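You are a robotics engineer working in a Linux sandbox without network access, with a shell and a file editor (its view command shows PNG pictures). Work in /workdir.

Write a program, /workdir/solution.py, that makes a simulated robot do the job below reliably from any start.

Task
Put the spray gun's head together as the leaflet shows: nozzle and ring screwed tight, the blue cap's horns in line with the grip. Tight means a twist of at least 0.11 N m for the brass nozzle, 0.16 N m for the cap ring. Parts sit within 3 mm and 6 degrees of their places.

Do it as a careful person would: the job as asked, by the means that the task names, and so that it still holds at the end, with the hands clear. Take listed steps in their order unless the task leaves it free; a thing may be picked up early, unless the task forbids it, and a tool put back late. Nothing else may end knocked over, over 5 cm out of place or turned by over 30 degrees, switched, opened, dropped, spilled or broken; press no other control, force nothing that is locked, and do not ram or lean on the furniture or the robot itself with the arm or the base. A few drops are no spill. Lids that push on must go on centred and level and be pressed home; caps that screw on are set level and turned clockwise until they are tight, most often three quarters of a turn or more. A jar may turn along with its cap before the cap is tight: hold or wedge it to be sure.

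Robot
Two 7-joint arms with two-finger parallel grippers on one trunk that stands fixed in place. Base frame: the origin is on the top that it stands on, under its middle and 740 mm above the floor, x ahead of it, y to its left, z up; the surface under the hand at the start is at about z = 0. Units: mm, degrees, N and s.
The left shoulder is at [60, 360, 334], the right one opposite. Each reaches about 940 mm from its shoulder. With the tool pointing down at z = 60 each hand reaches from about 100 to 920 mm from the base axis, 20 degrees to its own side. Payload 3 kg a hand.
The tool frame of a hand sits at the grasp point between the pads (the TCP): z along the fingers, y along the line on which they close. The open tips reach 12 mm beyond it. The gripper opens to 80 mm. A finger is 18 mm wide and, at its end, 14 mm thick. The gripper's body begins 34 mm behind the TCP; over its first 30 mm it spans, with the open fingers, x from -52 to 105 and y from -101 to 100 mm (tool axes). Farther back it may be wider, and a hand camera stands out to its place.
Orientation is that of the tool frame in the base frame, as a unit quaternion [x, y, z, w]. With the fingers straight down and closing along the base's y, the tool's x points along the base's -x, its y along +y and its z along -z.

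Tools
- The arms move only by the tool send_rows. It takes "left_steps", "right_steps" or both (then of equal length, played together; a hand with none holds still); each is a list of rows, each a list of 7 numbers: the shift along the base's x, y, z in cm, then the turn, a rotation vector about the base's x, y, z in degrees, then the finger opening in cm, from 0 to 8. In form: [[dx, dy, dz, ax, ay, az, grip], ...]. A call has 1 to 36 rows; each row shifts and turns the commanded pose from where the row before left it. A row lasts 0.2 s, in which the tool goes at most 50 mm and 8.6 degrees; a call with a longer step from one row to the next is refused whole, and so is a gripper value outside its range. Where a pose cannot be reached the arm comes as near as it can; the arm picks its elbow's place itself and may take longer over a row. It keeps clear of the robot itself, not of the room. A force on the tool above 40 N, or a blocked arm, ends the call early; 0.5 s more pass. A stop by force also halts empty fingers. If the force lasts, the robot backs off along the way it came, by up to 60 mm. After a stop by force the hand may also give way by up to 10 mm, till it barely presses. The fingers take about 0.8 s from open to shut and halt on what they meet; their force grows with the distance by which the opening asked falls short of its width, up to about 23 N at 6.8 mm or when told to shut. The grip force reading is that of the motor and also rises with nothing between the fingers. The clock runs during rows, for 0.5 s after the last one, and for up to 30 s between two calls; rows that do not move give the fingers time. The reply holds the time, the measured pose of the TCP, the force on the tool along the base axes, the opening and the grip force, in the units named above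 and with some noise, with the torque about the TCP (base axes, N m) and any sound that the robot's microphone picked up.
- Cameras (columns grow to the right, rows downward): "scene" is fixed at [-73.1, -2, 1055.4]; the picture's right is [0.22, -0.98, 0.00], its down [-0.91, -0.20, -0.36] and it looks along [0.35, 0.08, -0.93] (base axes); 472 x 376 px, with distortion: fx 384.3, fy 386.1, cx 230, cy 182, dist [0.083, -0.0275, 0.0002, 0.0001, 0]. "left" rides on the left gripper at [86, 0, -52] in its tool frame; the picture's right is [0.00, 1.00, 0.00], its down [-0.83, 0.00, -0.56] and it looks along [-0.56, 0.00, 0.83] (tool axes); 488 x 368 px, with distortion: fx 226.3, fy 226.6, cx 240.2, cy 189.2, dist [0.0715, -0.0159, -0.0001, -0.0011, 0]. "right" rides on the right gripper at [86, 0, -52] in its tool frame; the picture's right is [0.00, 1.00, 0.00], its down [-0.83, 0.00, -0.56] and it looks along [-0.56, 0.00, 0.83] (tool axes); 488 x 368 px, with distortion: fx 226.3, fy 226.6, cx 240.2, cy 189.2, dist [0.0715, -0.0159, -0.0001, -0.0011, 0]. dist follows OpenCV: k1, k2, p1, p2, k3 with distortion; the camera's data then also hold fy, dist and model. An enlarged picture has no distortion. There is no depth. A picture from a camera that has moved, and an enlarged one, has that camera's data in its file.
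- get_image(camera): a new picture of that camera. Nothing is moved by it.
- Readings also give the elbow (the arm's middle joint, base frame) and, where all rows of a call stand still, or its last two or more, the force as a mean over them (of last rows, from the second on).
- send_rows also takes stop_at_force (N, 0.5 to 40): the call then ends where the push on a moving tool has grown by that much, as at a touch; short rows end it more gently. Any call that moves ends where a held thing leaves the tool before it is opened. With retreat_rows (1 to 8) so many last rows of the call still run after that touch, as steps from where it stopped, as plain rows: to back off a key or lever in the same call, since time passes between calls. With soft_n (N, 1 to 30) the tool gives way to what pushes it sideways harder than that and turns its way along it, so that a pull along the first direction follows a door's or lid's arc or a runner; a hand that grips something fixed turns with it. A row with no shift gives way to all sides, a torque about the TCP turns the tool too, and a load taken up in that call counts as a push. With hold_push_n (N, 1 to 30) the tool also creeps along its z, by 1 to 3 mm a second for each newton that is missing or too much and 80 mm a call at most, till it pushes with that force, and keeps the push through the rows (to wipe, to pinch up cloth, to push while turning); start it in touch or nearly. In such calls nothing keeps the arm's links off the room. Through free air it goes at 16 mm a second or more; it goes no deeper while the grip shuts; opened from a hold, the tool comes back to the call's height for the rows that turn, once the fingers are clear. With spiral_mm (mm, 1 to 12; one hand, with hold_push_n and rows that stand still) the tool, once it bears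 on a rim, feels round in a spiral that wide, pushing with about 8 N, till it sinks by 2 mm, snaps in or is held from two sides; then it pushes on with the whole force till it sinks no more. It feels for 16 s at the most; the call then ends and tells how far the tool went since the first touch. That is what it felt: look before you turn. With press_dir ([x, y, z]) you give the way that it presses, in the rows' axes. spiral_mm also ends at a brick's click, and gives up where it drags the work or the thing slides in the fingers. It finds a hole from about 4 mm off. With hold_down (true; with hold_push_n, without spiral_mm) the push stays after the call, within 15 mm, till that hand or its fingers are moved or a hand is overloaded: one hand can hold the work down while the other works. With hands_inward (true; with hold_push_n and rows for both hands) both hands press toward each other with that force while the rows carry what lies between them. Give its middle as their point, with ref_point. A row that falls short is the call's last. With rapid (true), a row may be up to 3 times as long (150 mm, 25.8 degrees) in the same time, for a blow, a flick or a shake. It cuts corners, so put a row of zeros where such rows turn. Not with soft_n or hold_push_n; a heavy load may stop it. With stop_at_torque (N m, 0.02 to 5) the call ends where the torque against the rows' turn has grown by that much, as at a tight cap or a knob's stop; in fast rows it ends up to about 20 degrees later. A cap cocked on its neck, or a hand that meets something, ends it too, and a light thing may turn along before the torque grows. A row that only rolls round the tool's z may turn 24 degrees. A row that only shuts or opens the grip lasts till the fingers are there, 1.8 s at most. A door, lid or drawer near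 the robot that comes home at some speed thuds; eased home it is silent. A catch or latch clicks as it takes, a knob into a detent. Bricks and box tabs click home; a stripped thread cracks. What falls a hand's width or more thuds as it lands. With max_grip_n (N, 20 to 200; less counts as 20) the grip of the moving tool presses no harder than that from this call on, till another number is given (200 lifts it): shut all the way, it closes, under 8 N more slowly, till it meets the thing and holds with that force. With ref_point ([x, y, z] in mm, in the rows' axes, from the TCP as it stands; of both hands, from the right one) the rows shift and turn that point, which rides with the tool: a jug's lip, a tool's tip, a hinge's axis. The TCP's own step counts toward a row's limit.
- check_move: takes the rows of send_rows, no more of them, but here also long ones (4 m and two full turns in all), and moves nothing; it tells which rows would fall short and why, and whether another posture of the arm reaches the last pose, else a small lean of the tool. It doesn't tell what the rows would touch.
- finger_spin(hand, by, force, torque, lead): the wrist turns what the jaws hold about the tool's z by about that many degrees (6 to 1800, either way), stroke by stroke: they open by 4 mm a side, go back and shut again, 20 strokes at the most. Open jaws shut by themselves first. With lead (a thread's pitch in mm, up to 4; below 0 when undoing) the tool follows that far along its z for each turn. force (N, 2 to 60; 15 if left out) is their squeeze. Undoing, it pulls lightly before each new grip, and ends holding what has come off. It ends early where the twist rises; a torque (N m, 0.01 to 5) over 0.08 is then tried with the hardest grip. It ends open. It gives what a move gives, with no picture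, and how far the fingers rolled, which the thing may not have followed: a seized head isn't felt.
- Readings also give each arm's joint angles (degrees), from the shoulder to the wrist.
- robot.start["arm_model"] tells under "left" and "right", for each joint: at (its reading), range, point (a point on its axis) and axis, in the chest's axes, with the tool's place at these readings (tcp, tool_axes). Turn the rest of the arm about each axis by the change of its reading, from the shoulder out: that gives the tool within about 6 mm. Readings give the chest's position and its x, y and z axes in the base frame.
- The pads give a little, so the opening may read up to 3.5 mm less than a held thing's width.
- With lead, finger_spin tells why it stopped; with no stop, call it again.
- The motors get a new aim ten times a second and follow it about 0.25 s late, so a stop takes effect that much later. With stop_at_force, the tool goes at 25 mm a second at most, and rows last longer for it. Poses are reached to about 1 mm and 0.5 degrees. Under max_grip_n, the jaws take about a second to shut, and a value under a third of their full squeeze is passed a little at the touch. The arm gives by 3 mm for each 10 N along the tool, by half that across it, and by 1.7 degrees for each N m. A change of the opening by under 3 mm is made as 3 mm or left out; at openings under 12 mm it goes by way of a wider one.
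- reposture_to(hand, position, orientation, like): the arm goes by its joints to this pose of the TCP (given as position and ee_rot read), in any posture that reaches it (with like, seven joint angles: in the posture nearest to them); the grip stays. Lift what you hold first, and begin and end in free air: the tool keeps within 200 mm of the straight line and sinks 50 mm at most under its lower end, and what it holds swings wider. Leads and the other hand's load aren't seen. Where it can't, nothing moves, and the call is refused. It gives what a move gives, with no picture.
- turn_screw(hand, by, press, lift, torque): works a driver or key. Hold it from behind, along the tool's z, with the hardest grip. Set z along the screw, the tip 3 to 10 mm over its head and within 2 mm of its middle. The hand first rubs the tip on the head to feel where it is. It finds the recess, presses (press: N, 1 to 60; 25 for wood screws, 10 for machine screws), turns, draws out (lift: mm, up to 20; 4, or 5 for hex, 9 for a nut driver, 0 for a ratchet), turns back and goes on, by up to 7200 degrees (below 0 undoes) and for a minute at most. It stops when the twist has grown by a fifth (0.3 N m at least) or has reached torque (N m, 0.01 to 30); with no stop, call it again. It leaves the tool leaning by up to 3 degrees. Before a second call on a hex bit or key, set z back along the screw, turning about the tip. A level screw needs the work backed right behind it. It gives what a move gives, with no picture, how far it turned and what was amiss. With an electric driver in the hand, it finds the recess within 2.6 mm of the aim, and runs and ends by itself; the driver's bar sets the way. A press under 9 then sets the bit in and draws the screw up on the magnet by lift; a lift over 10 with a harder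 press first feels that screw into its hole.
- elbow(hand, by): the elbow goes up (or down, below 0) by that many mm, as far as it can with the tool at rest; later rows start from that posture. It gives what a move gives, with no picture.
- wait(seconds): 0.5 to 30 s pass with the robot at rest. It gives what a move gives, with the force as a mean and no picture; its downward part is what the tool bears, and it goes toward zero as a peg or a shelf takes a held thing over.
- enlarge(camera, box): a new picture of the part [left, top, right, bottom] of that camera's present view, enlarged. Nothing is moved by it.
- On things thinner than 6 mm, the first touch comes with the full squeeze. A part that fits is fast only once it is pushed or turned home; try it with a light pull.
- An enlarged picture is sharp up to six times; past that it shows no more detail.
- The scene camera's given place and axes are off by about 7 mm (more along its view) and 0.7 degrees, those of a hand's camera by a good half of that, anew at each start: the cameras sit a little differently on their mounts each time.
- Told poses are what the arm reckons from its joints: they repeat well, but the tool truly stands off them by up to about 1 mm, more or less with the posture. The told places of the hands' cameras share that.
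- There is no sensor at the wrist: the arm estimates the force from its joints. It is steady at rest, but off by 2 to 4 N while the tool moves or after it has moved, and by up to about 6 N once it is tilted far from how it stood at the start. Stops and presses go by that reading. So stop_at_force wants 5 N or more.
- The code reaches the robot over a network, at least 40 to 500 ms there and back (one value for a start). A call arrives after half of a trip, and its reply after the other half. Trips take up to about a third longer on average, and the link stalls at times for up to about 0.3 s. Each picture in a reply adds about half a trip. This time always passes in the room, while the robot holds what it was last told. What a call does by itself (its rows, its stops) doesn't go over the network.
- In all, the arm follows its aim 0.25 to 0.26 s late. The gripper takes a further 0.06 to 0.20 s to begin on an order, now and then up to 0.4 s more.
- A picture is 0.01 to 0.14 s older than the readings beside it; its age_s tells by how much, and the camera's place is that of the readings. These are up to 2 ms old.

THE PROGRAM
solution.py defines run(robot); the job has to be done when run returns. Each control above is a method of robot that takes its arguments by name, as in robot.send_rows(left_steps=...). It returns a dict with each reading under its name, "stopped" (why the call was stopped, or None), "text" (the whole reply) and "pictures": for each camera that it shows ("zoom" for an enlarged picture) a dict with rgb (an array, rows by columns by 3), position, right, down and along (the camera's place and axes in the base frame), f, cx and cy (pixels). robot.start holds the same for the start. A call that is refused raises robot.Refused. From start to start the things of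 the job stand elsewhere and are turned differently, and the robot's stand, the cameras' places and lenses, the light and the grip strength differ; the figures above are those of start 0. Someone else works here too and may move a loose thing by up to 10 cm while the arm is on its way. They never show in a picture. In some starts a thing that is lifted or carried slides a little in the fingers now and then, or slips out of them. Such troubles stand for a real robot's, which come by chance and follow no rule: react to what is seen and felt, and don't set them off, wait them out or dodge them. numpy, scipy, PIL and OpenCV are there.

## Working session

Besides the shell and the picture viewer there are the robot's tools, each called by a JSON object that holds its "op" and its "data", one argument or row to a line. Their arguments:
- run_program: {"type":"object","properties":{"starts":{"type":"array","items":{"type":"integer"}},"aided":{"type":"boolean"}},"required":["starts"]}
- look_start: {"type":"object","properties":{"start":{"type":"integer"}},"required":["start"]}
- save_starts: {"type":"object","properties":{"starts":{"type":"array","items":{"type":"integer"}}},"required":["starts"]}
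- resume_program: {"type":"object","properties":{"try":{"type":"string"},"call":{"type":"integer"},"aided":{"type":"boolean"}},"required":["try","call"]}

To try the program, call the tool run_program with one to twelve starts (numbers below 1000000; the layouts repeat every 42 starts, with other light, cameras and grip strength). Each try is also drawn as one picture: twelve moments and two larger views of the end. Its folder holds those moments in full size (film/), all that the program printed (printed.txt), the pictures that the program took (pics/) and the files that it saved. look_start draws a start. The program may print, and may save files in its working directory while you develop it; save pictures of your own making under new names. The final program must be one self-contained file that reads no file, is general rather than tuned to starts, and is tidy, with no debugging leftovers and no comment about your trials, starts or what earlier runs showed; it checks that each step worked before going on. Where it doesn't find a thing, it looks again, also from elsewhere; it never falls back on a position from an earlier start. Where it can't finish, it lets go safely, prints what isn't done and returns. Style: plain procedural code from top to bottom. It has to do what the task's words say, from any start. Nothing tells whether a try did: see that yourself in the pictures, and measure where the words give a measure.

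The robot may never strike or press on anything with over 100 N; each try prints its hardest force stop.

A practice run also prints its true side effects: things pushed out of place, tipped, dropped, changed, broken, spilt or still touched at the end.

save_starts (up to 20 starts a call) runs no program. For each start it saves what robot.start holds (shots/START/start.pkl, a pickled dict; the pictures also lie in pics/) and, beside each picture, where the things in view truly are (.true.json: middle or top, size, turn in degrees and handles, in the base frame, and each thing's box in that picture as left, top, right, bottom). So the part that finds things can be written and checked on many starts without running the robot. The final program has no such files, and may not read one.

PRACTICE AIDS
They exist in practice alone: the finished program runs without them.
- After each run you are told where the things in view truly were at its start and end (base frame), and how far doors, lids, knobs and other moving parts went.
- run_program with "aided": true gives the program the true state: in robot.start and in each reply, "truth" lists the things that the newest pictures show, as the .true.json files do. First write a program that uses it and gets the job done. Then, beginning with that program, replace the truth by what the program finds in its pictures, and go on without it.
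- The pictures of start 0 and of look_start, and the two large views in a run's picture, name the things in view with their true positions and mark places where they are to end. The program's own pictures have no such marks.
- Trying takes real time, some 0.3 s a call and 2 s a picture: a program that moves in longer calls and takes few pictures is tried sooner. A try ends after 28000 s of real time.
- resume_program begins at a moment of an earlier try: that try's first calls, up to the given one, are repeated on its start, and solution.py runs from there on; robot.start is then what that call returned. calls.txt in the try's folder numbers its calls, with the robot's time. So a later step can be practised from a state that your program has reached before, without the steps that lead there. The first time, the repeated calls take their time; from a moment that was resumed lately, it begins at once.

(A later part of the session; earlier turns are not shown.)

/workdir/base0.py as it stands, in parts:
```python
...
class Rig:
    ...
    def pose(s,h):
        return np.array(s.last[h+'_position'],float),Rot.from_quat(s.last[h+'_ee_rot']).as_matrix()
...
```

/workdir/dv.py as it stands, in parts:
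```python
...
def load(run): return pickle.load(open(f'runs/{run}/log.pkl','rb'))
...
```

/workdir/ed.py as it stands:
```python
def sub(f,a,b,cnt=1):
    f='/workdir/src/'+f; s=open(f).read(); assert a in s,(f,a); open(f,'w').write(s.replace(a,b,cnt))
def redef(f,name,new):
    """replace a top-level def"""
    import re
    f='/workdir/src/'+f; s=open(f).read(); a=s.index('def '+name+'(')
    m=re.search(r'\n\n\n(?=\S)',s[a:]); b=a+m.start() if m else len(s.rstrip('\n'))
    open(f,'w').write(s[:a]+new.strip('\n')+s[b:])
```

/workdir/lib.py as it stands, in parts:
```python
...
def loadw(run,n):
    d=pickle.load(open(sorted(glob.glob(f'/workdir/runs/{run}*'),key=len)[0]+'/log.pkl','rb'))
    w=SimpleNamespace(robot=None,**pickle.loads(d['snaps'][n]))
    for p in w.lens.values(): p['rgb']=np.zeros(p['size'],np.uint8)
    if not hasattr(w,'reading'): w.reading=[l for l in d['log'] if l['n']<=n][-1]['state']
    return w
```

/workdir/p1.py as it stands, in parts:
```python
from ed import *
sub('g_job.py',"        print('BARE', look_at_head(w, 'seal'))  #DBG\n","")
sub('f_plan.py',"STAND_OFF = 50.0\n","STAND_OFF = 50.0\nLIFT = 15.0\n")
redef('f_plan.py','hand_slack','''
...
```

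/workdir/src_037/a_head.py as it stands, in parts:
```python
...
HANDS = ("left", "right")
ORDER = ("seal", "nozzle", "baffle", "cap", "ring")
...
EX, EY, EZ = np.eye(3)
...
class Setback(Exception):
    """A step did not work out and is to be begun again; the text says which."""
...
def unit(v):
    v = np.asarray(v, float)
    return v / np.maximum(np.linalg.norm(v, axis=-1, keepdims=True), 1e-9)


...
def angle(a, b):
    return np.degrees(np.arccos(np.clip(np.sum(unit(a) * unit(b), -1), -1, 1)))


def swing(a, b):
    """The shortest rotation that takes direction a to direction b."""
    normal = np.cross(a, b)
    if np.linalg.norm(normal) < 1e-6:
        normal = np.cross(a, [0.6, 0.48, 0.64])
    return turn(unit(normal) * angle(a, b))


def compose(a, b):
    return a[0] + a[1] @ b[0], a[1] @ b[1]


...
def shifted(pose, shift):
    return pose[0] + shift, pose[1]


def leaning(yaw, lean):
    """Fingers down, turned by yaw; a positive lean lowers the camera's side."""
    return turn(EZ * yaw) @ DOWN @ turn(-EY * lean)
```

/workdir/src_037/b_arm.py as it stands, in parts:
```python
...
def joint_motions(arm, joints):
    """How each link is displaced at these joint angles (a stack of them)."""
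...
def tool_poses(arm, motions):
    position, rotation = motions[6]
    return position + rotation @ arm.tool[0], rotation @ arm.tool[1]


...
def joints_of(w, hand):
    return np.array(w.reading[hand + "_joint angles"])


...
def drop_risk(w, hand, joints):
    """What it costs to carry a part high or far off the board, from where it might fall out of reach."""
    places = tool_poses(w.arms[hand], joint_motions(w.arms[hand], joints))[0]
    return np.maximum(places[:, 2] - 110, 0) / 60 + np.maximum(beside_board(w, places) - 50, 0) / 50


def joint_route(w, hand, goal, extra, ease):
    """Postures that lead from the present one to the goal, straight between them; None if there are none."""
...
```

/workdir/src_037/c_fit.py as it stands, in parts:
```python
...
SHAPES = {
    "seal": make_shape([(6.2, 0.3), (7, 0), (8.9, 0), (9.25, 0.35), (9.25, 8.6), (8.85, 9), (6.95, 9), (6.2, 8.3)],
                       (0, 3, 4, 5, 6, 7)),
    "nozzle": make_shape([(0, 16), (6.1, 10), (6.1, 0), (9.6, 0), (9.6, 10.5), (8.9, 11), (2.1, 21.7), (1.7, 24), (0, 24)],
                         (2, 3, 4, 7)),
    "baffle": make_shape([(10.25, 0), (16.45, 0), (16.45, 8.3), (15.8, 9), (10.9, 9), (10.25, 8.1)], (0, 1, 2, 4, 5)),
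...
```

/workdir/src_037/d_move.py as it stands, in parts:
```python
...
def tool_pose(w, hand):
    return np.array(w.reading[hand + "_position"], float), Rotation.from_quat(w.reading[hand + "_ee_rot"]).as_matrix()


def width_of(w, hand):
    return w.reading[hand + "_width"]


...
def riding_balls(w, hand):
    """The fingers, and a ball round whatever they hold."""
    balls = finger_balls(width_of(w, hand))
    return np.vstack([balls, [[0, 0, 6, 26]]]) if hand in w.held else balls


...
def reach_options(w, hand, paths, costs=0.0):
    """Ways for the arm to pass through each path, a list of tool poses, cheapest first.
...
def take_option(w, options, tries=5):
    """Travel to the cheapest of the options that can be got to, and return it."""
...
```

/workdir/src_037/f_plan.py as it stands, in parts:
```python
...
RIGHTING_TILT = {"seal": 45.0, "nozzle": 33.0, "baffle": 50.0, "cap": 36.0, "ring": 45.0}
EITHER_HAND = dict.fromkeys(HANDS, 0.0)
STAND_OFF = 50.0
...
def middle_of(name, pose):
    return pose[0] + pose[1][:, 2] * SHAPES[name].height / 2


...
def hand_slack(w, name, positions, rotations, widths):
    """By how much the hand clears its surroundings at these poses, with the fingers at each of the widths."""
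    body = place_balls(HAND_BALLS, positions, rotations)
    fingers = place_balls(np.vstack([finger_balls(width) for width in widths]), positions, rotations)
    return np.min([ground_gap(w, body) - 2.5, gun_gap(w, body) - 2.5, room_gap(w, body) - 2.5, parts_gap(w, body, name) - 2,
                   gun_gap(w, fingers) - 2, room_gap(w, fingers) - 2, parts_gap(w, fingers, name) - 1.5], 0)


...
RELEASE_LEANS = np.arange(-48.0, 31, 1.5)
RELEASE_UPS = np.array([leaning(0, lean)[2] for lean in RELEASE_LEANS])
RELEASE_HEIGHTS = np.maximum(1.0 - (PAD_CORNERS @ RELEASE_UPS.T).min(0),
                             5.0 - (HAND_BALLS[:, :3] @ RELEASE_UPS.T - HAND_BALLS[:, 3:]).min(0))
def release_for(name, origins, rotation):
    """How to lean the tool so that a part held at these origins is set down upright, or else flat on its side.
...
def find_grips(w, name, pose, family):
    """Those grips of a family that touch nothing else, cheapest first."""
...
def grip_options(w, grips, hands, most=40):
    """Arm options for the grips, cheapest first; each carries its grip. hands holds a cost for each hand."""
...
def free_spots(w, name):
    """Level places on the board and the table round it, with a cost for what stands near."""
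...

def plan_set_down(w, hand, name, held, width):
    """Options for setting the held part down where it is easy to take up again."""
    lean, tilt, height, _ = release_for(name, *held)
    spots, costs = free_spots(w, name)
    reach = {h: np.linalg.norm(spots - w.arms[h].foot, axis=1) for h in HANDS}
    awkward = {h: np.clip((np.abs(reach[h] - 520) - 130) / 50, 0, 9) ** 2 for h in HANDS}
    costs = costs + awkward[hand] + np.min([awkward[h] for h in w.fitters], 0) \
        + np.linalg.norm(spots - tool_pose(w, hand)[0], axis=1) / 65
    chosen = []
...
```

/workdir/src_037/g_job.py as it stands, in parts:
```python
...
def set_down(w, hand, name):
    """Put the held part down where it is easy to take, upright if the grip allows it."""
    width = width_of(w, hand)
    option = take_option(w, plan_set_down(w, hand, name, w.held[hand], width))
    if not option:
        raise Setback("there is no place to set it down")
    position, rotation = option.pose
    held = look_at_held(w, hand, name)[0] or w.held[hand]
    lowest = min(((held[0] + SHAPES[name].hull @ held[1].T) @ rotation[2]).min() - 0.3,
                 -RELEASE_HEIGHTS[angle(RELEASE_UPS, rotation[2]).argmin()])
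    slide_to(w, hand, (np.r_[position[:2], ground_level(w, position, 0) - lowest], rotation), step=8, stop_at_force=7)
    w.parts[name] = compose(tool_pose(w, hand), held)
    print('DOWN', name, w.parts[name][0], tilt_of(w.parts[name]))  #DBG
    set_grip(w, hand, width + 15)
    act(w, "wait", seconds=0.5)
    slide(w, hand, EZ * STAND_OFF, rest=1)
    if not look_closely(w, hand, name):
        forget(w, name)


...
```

View /workdir/runs/037_start115/film.png

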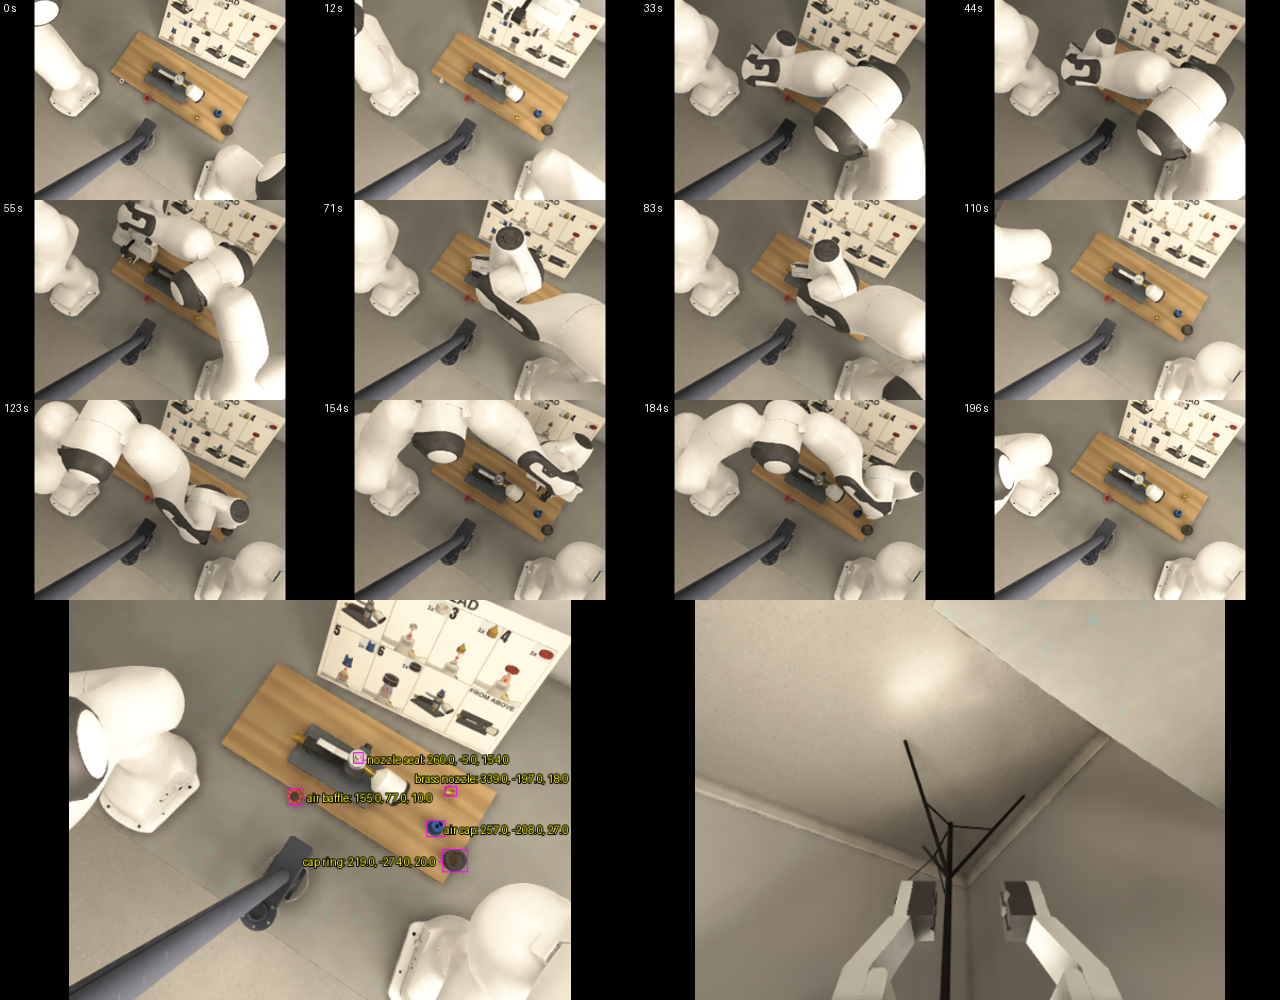

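```bash
cd /workdir && cat > t38.py <<'E'
from t8 import *
w=loadw('037_start115',95); hand='left'; name='nozzle'; held=w.held[hand]; width=width_of(w,hand)
print(tool_pose(w,hand),joints_of(w,hand),w.fitters, held, width)
lean,tilt,height,c=release_for(name,*held); print(lean,tilt,height,c)
spots, costs = free_spots(w, name)
reach = {h: np.linalg.norm(spots - w.arms[h].foot, axis=1) for h in HANDS}
awkward = {h: np.clip((np.abs(reach[h] - 520) - 130) / 50, 0, 9) ** 2 for h in HANDS}
costs = costs + awkward[hand] + np.min([awkward[h] for h in w.fitters], 0) + np.linalg.norm(spots - tool_pose(w, hand)[0], axis=1) / 65
chosen = []
for k in np.argsort(costs):
    if len(chosen) < 8 and all(np.linalg.norm(spots[k] - spots[j]) > 50 for j in chosen): chosen.append(k)
print(spots[chosen],costs[chosen])
poses, pose_costs = [], []
for k, yaw in itertools.product(chosen, range(0, 360, 30)):
    rotation = leaning(yaw, lean)
    poses.append((spots[k] + EZ * height - rotation @ middle_of(name, held) * [1, 1, 0], rotation)); pose_costs.append(costs[k])
positions, rotations = np.array([p[0] for p in poses]), np.array([p[1] for p in poses])
slack = np.min([hand_slack(w, name, positions + EZ * rise, rotations, (width, width + 16)) for rise in (0, 25, 50)], 0)
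print(slack.reshape(8,12).round())
pose_costs = np.where(slack > 3, pose_costs, np.inf)
options=reach_options(w, hand, [[shifted(p, EZ * STAND_OFF), p] for p in poses], pose_costs); print(len(options))
E
python3 t38.py
```

```text
(array([ 337. , -195.7,   86. ]), array([[ 0.38, -0.91, -0.15],
       [-0.85, -0.41,  0.32],
       [-0.36,  0.  , -0.93]])) [  52.5   43.7   13.7   89.8  -10.4   69.  -176.1] {'left': np.float64(0.0), 'right': np.float64(0.6777941461326307)} (array([-6.68, -0.  ,  8.9 ]), array([[ 0.3 , -0.01,  0.95],
       [-0.02, -1.  ,  0.  ],
       [ 0.95, -0.02, -0.3 ]])) 18.9
-48.0 24.330066257681892 15.182566220515758 3.2084731111164446
[[ 354.72 -181.71    9.  ]
 [ 329.69 -241.7     9.  ]
 [ 354.75 -121.71    9.  ]
 [ 354.78  -61.71    9.  ]
 [ 204.72 -181.64    9.  ]
 [ 354.85   88.29    9.  ]
 [ 129.75 -121.6     0.  ]
 [ 129.78  -61.6     0.  ]] [3.22 3.44 3.94 5.25 5.44 6.52 7.12 7.51]
[[-24. -13. -12. -43. -36. -45. -51. -16. -16.  -3.  -8. -15.]
 [  3.   4.  -8. -18. -32. -32. -13. -18.  -1.  -0.  13.   5.]
 [-28. -18. -19. -38. -42. -53. -53. -38. -32.  -4. -12. -20.]
 [-33. -22. -21. -28. -34. -61. -56. -61. -41. -38. -17. -25.]
 [-40. -37. -68. -43. -37.  -9.  13.  -3.  -3. -13. -18. -18.]
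 [-45. -34. -32. -24. -26. -30. -50. -53. -43. -32. -29. -36.]
 [-50. -49. -45. -36. -39. -22. -16.   4.   4.   4. -15. -48.]
 [-51. -51. -37. -35. -39. -47. -36. -37.  -4.  -5. -45. -39.]]
0
```

```bash
cd /workdir && cat ed.py && python3 - <<'E'
from ed import *
redef('f_plan.py','release_for','''def release_for(name, origins, rotation, steepest=90):
    """How to lean the tool so that a part held at these origins is set down upright, or else flat on its side.

    Returns for each the lean, the part's tilt, the TCP's height over the surface and a cost.
    """
    tilts = angle(RELEASE_UPS, rotation[:, 2])
    depths = -origins @ RELEASE_UPS.T - (SHAPES[name].hull @ rotation.T @ RELEASE_UPS.T).min(0)
    heights = np.maximum(depths + 0.3, RELEASE_HEIGHTS)
    costs = np.where(tilts < RIGHTING_TILT[name], 5 * (tilts / RIGHTING_TILT[name]) ** 2, 14 + ((tilts - 90) / 12) ** 2) \\
        + ((heights - depths) / 3) ** 2 + np.where(np.abs(RELEASE_LEANS) > steepest, np.inf, np.abs(RELEASE_LEANS) / 100)
    best = costs.argmin(-1)
    return RELEASE_LEANS[best], tilts[best], np.take_along_axis(heights, best[..., None], -1)[..., 0], costs.min(-1)
''')
redef('f_plan.py','plan_set_down','''def release_poses(w, hand, name, lean, height):
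    """Tool poses that put the held part on the handiest spots and leave the hand room, and their costs."""
    spots, costs = free_spots(w, name)
    reach = {h: np.linalg.norm(spots - w.arms[h].foot, axis=1) for h in HANDS}
    awkward = {h: np.clip((np.abs(reach[h] - 520) - 130) / 50, 0, 9) ** 2 for h in HANDS}
    costs = costs + awkward[hand] + np.min([awkward[h] for h in w.fitters], 0) \\
        + np.linalg.norm(spots - tool_pose(w, hand)[0], axis=1) / 65
    rotations = np.array([leaning(yaw, lean) for yaw in range(0, 360, 30)])
    offsets = EZ * height - rotations @ middle_of(name, w.held[hand]) * [1, 1, 0]
    widths = width_of(w, hand) + np.array([0, 16])
    chosen, poses, pose_costs = [], [], []
    for k in np.argsort(costs):
        if len(poses) < 70 and all(np.linalg.norm(spots[k] - spots[j]) > 50 for j in chosen):
            way = spots[k] + offsets + np.outer([0, 25, 50], EZ)[:, None]
            free = hand_slack(w, name, way, rotations, widths).min(0) > 3
            chosen += [k] * bool(free.any())
            poses += zip(way[0, free], rotations[free])
            pose_costs += [costs[k]] * free.sum()
    return poses, np.array(pose_costs)


def plan_set_down(w, hand, name, steepest):
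    """Options for setting the held part down where it is easy to take up again, with the tool no steeper than this."""
    lean, tilt, height, _ = release_for(name, *w.held[hand], steepest)
    upright = tilt < RIGHTING_TILT[name]
    poses, costs = release_poses(w, hand, name, lean, height)
    verdicts, good = {}, []
    for option in reach_options(w, hand, [[shifted(p, EZ * STAND_OFF), p] for p in poses], costs) if poses else ():
        if option.index not in verdicts and len(verdicts) < 14:
            position, rotation = compose(option.pose, w.held[hand])
            axis = EZ if upright else unit(rotation[:, 2] * [1, 1, 0])
            level = option.pose[0][2] - height
            lying = (position * [1, 1, 0] + EZ * (level + (0 if upright else SHAPES[name].radius)), swing(EZ, axis))
            grips = find_grips(w, name, lying, seating_grips if upright else turning_grips)
            later = grip_options(w, grips, w.fitters if upright else EITHER_HAND)
            verdicts[option.index] = later[0].cost - (0 if upright else 6) if later else np.inf
        option.cost += verdicts.get(option.index, np.inf)
        if np.isfinite(option.cost):
            good.append(option)
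            if verdicts[option.index] < 7 and len(good) >= 4:
                break
    good.sort(key=lambda option: option.cost)
    best = np.inf
    for option in good:
        route = option.cost < min(best, good[0].cost + 8) and joint_route(w, hand, option.joints, riding_balls(w, hand), 0)
        option.cost += 1.5 * drop_risk(w, hand, np.array(route)).max() if route else 8
        best = min(best, option.cost)
    return good
''')
sub('g_job.py','''    width = width_of(w, hand)
    option = take_option(w, plan_set_down(w, hand, name, w.held[hand], width))
    if not option:
        raise Setback("there is no place to set it down")
''','''    width = width_of(w, hand)
    for steepest in (48, 40, 30, 15):
        option = take_option(w, plan_set_down(w, hand, name, steepest))
        if option:
            break
    else:
        raise Setback("there is no place to set it down")
''')
E
cat > t34.py <<'E'
from t8 import *
for run,n in (('037_start115',95),('036_start100',81),('036_start101',79),('036_start103',56),('036_start105',124),('036_start109',148),('036_start104',119),('035_start58',65),('036_start106',0),('036_start107',0)):
    d=pickle.load(open(f'runs/{run}/log.pkl','rb'))
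    if not n: n=[k for k in d['snaps'] if pickle.loads(d['snaps'][k])['held']][0]
    w=loadw(run,n); hand=list(w.held)[0]; name=next(x for x in ORDER if x not in w.seated)
    for st in (48,40,30,15) if '115' in run else (48,):
      t=time.time()
      opts=sorted(plan_set_down(w,hand,name,st),key=lambda o:o.cost); print('==',run,st,hand,tool_pose(w,hand)[0],release_for(name,*w.held[hand],st),len(opts),'%.1fs'%(time.time()-t))
      for o in opts[:2]:
        r=joint_route(w,hand,o.joints,riding_balls(w,hand),0)
        print('  %.1f'%o.cost,o.pose[0].round(),o.joints.round(),r and tool_poses(w.arms[hand],joint_motions(w.arms[hand],np.array(r)))[0].round().tolist())
E
python3 t34.py | sed 's/np.float64//g' | cut -c1-220
```

```text
def sub(f,a,b,cnt=1):
    f='/workdir/src/'+f; s=open(f).read(); assert a in s,(f,a); open(f,'w').write(s.replace(a,b,cnt))
def redef(f,name,new):
    """replace a top-level def"""
    import re
    f='/workdir/src/'+f; s=open(f).read(); a=s.index('def '+name+'(')
    m=re.search(r'\n\n\n(?=\S)',s[a:]); b=a+m.start() if m else len(s.rstrip('\n'))
    open(f,'w').write(s[:a]+new.strip('\n')+s[b:])
== 037_start115 48 left [ 337.  -195.7   86. ] ((-48.0), (24.330066257681892), array(15.18), (3.2084731111164446)) 6 3.4s
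  11.4 [ 311. -238.   24.] [49. 44. 10. 99. 53. 56. 48.] [[300.0, -215.0, 113.0], [311.0, -238.0, 74.0]]
  19.5 [ 311. -238.   24.] [ 14.  59.  50. 102.   9.  42.  72.] [[304.0, -208.0, 130.0], [311.0, -238.0, 114.0], [311.0, -238.0, 74.0]]
== 037_start115 40 left [ 337.  -195.7   86. ] ((16.5), (88.83006625768193), array(16.53), (14.184505173343155)) 4 5.0s
  2.2 [ 327. -240.   26.] [  60.   45.    4.   88.    7.   61. -150.] [[327.0, -240.0, 76.0]]
  10.6 [ 327. -240.   26.] [  68.   46.   -6.   87.   15.   62. -155.] [[327.0, -227.0, 114.0], [327.0, -240.0, 76.0]]
== 037_start115 30 left [ 337.  -195.7   86. ] ((16.5), (88.83006625768193), array(16.53), (14.184505173343155)) 4 5.2s
  2.2 [ 327. -240.   26.] [  60.   45.    4.   88.    7.   61. -150.] [[327.0, -240.0, 76.0]]
  10.6 [ 327. -240.   26.] [  68.   46.   -6.   87.   15.   62. -155.] [[327.0, -227.0, 114.0], [327.0, -240.0, 76.0]]
== 037_start115 15 left [ 337.  -195.7   86. ] ((15.0), (87.33006625768195), array(16.75), (14.20950379297478)) 4 5.2s
  2.2 [ 327. -240.   26.] [  61.   45.    4.   89.    6.   59. -150.] [[327.0, -240.0, 76.0]]
  10.6 [ 327. -240.   26.] [  69.   45.   -5.   89.   14.   60. -154.] [[326.0, -227.0, 114.0], [327.0, -240.0, 76.0]]
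== 036_start100 48 right [154.2 120.   77.2] ((-45.0), (5.454207930170929), array(15.28), (0.6423314546479761)) 5 4.2s
  19.7 [155.  47.  15.] [ 79.  31.   1. 119.  -8.  75.  -5.] [[191.0, -72.0, 344.0], [155.0, 47.0, 65.0]]
  19.9 [155.  47.  15.] [ 93.  32. -13. 119.  -1.  75. -10.] [[179.0, -66.0, 344.0], [155.0, 47.0, 65.0]]
== 036_start101 48 left [ 295.4 -237.3   89.4] ((-48.0), (24.248865104797687), array(15.32), (3.189758764328168)) 4 5.0s
  22.7 [462. 273.  15.] [ 15.  30. -12. 123.  30.  75.  11.] [[265.0, 114.0, 324.0], [392.0, 343.0, 105.0], [462.0, 273.0, 65.0]]
  23.0 [462. 273.  15.] [ -2.  29.   4. 124.  23.  71.  16.] [[367.0, 282.0, 344.0], [462.0, 273.0, 65.0]]
== 036_start103 48 right [164.9  68.1  67.1] ((28.5), (16.29901598049669), array(17.3), (1.5147333422060902)) 4 3.2s
  9.8 [261. 193.  26.] [  42.   44.   27.   98.   -2.   66. -143.] [[127.0, 60.0, 97.0], [261.0, 193.0, 76.0]]
  10.0 [261. 193.  26.] [  61.   40.    5.   97.   14.   67. -153.] [[109.0, 29.0, 104.0], [261.0, 193.0, 76.0]]
== 036_start105 48 right [120.3 118.8  77.9] ((-48.0), (19.30119703314251), array(15.18), (2.212756458937709)) 14 8.2s
  16.9 [155.  38.  15.] [ 93.  33. -13. 118.  -1.  77. -10.] [[201.0, -27.0, 200.0], [155.0, 38.0, 65.0]]
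  20.1 [ 461. -209.   15.] [ 14.  34.   2. 115.  11.  79.   9.] [[245.0, 68.0, 260.0], [461.0, -209.0, 65.0]]
== 036_start109 48 left [ 235.6 -244.9   86. ] ((-48.0), (19.28072438508479), array(15.62), (2.196824301256213)) 5 2.5s
  17.7 [154. -37.  16.] [ 79.  32.   1. 118.  -8.  78.  -5.] [[306.0, -175.0, 126.0], [169.0, -129.0, 105.0], [156.0, -75.0, 93.0], [154.0, -37.0, 66.0]]
  23.4 [154. -37.  16.] [ 93.  32. -13. 118.  -1.  77. -10.] [[188.0, 70.0, 344.0], [154.0, -37.0, 66.0]]
== 036_start104 48 left [ 366.5 -207.7   86.1] ((-48.0), (24.094874163595872), array(15.18), (3.2554358951924764)) 4 1.8s
  7.7 [ 374. -213.   24.] [ 73.  47.  -1.  91. -51.  66. -46.] [[422.0, -281.0, 105.0], [374.0, -213.0, 74.0]]
  16.2 [ 374. -213.   24.] [ 61.  48.  14.  91. -61.  73. -42.] [[413.0, -280.0, 97.0], [419.0, -278.0, 91.0], [374.0, -213.0, 74.0]]
== 035_start58 48 right [199.4 170.1  85.3] ((-48.0), (3.4152778950973457), array(17.58), (0.5435542842090935)) 5 4.7s
  16.9 [154.  40.  18.] [ 79.  32.   1. 118.  -8.  78.  -5.] [[130.0, 100.0, 126.0], [154.0, 40.0, 68.0]]
  17.8 [154.  40.  18.] [ 54.  35.  26. 117. -20.  81.   6.] [[200.0, 170.0, 180.0], [154.0, 40.0, 68.0]]
== 036_start106 48 right [182.8 -51.8  77.9] ((28.5), (25.50031000852074), array(16.61), (3.3184623576272028)) 4 5.1s
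  13.5 [385. 211.  26.] [  53.   54.    5.   72.    9.   80. -156.] [[183.0, -52.0, 180.0], [385.0, 211.0, 76.0]]
  16.0 [310. 241.  26.] [  59.   52.    5.   77.   11.   76. -152.] [[300.0, 107.0, 260.0], [382.0, 99.0, 114.0], [310.0, 241.0, 76.0]]
== 036_start107 48 right [184.6  43.3  68.6] ((27.0), (19.73161875612262), array(15.07), (2.9091948405050725)) 4 2.5s
  12.5 [155.  99.  15.] [  67.   28.   12.  122.  -12.   58. -181.] [[171.0, 71.0, 105.0], [155.0, 99.0, 65.0]]
  24.8 [135.  38.  15.] [  72.   19.    5.  136.    8.   51. -170.] [[168.0, 42.0, 106.0], [135.0, 38.0, 65.0]]
```

```bash
cd /workdir && sed -i 's/for steepest in (48, 40, 30, 15):/for steepest in (48, 39, 24):/' src/g_job.py && cat t30.py; python3 t30.py 037 | cut -c1-200
```

```text
import glob,re,sys,numpy as np
for d in sorted(sum([glob.glob(f'runs/{r}_*') for r in sys.argv[1:]],[])):
    try: L=open(d+'/dbg.txt').read().split('\n')
    except: continue
    cur=None
    def out(end):
        global cur
        if cur and cur['fam']!='seating_grips': print(d[5:],cur['name'],cur['fam'][:4],cur['cost'],cur['held'][:1],cur['held'][1:][-1:],'zmax',cur['z'],'dist',round(cur['d']),end)
        cur=None
    for i,l in enumerate(L):
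        if l.startswith('GRIP'):
            out('?'); p=l.split(); cur=dict(name=p[1],fam=p[4],cost=p[-1],held=[],z=0,d=0,p=None)
        elif cur:
            m=re.match(r'\s+\[(\d+)\].* p\[([^\]]*)\]',l)
            if m and cur['held'] and not re.search(r' w(7|8)\d\.',l) and re.search(r'(repost|send_r) '+'[lr]',l):
                wd=float(re.search(r' w([\d.]+)/([\d.]+)',l).group(2))
                if wd>5:
                    p=np.array(eval(m.group(2))); cur['z']=max(cur['z'],round(p[2])); cur['d']+=0 if cur['p'] is None else np.linalg.norm(p-cur['p']); cur['p']=p
            if l.startswith('   held'):
                parts=l.split('|'); a=np.array([float(x) for x in re.findall(r'-?\d+\.?\d*',parts[0])]); k,lo=[[float(x) for x in re.findall(r'-?\d+\.?\d*',q)] for q in parts[1:]]
                best=lo if lo[-1]>k[-1]+0.04 else k
                cur['held'].append(f"{a[0]:.0f},{a[2]:.0f}>{best[0]:.0f},{best[2]:.0f} ax{best[3]:.0f}"+('S' if best is lo else ''))
            elif l.startswith('DOWN'):
                nxt=next(x for x in L[i:] if x.startswith('   recognise')); out('down %.0f -> '%float(l.split()[-1])+nxt.split(']')[1].split()[0])
            elif 'Beginning' in l: out(l[l.index(':'):-18].upper())
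037_start112 seal turn 6.4 [] [] zmax 0 dist 0 : THE FINGERS DID NOT GET ROUND IT
037_start112 seal turn 3.6 ['2,15>2,16 ax-29'] ['2,15>3,16 ax-30'] zmax 180 dist 331 down 7 -> 0
037_start112 nozzle turn 17.9 ['-4,5>-4,5 ax-0'] [] zmax 100 dist 0 : IT HAS SLIPPED OUT OF THE FINGERS
037_start112 nozzle turn 14.0 ['6,5>6,4 ax-57'] ['6,5>6,4 ax-57'] zmax 96 dist 106 down 90 -> 91
037_start112 nozzle turn 2.6 ['-6,9>-6,13 ax44S'] ['-6,9>-8,12 ax52S'] zmax 97 dist 151 down 21 -> 6
037_start113 nozzle carr 10.4 ['9,3>9,4 ax-21'] ['9,3>9,4 ax-21'] zmax 106 dist 110 down 91 -> 88
037_start113 nozzle turn 4.0 ['-7,9>-7,9 ax55'] ['-7,9>-12,14 ax54S'] zmax 113 dist 142 down 24 -> 5
037_start114 nozzle carr 10.5 ['9,4>9,4 ax-29'] ['9,4>9,4 ax-29'] zmax 96 dist 109 down 92 -> 91
037_start114 nozzle turn 3.2 ['-5,10>-5,10 ax52'] [] zmax 106 dist 0 : IT HAS SLIPPED OUT OF THE FINGERS
037_start114 nozzle turn 16.8 ['-0,4>0,3 ax0'] ['-0,4>0,3 ax-0'] zmax 73 dist 51 down 90 -> 95
037_start114 nozzle turn 3.5 ['-7,9>-7,9 ax55'] ['-7,9>-8,10 ax57S'] zmax 105 dist 80 down 28 -> 6
037_start115 seal turn 1.8 ['-9,10>-9,11 ax51'] ['-9,10>-9,11 ax51'] zmax 113 dist 94 down 16 -> 0
037_start115 nozzle carr 13.6 ['3,12>3,13 ax-20'] ['3,12>3,13 ax-20'] zmax 130 dist 163 down 87 -> 90
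037_start115 nozzle turn 3.6 ['-7,9>-6,12 ax48S'] [] zmax 0 dist 0 : THERE IS NO PLACE TO SET IT DOWN
037_start116 seal turn 1.8 [] [] zmax 0 dist 0 : THE FINGERS DID NOT GET ROUND IT
037_start116 nozzle turn 3.4 ['-6,9>-5,12 ax44S'] [] zmax 115 dist 64 : IT HAS SLIPPED OUT OF THE FINGERS
037_start116 nozzle turn 15.0 ['-5,4>-5,4 ax52'] [] zmax 100 dist 0 : IT HAS SLIPPED OUT OF THE FINGERS
037_start116 nozzle carr 14.5 ['9,6>10,6 ax-39'] ['9,6>10,7 ax-39'] zmax 117 dist 113 down 101 -> 91
037_start116 nozzle turn 3.4 ['-7,9>-7,9 ax55'] ['-7,9>-8,10 ax56S'] zmax 130 dist 119 down 25 -> 4
037_start117 seal turn 3.3 ['-8,6>-8,6 ax57'] ['-8,6>-8,7 ax57'] zmax 260 dist 415 down 33 -> 1
037_start117 nozzle turn 4.3 ['1,13>1,12 ax-41'] ['1,13>1,12 ax-40'] zmax 180 dist 395 down 18 -> 3
037_start126 nozzle turn 4.3 [] [] zmax 0 dist 0 : IT HAS SLIPPED OUT OF THE FINGERS
037_start126 nozzle turn 14.4 ['-5,2>-5,3 ax47'] ['-5,2>-5,3 ax47'] zmax 115 dist 92 down 91 -> 94
037_start126 nozzle turn 3.8 ['2,11>3,11 ax-44'] ['2,11>2,12 ax-42'] zmax 118 dist 305 down 20 -> 2
037_start126 ring turn 1.3 ['4,16>5,16 ax-17'] ['4,16>5,16 ax-17'] zmax 118 dist 188 down 1 -> 0
037_start127 nozzle turn 3.9 ['-6,9>-8,12 ax51S'] ['-6,9>-6,9 ax55'] zmax 118 dist 119 down 25 -> 5
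037_start129 seal turn 4.1 ['-9,15>-8,15 ax18'] ['-9,15>-8,15 ax18'] zmax 68 dist 50 down 2 -> 1
037_start129 nozzle carr 12.6 [] [] zmax 0 dist 0 : THE FINGERS DID NOT GET ROUND IT
037_start129 nozzle turn 17.4 ['-2,6>-2,7 ax-53'] ['-2,6>-1,6 ax-53'] zmax 115 dist 153 down 91 -> 86
037_start129 nozzle turn 6.3 ['-7,7>-7,8 ax57'] ['-7,7>-4,8 ax51S'] zmax 130 dist 114 down 15 -> 3
037_start146 nozzle turn 17.6 ['-1,6>-1,6 ax-0'] ['-1,6>-1,6 ax0'] zmax 115 dist 103 down 90 -> 88
037_start146 nozzle turn 3.5 ['-7,9>-6,11 ax54S'] ['-6,11>-7,13 ax55S'] zmax 130 dist 125 down 24 -> 2
037_start148 nozzle turn 4.7 ['6,11>7,10 ax-47'] ['6,11>6,11 ax-46'] zmax 180 dist 415 down 25 -> 2
037_start148 baffle turn 1.2 ['9,10>9,9 ax-34'] ['10,9>9,9 ax-34'] zmax 130 dist 99 : IT HAS SLIPPED OUT OF THE FINGERS
037_start150 seal turn 1.3 ['-7,11>-7,11 ax47'] ['-7,11>-7,11 ax46'] zmax 110 dist 177 down 10 -> 1
037_start150 nozzle turn 18.4 [] [] zmax 0 dist 0 : IT HAS SLIPPED OUT OF THE FINGERS
037_start150 nozzle carr 15.7 ['-8,3>-9,4 ax12'] ['-8,3>-9,4 ax12'] zmax 122 dist 125 down 115 -> 120
037_start150 nozzle turn 15.2 ['-2,7>-2,7 ax55'] ['-2,7>-4,7 ax55S'] zmax 107 dist 156 down 89 -> 88
037_start150 nozzle turn 3.2 ['-7,9>-7,9 ax53'] [] zmax 94 dist 0 : IT HAS SLIPPED OUT OF THE FINGERS
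037_start150 nozzle turn 2.7 ['-6,10>-7,10 ax53'] ['-6,10>-12,17 ax52S'] zmax 104 dist 134 down 17 -> 10
037_start150 cap turn 0.6 ['-5,17>-1,20 ax25S'] ['-1,20>-1,20 ax25'] zmax 118 dist 319 down 1 -> 0
037_start150 ring turn 0.4 ['-3,16>-2,17 ax9'] ['-3,16>-3,17 ax9'] zmax 114 dist 434 down 2 -> 1
```

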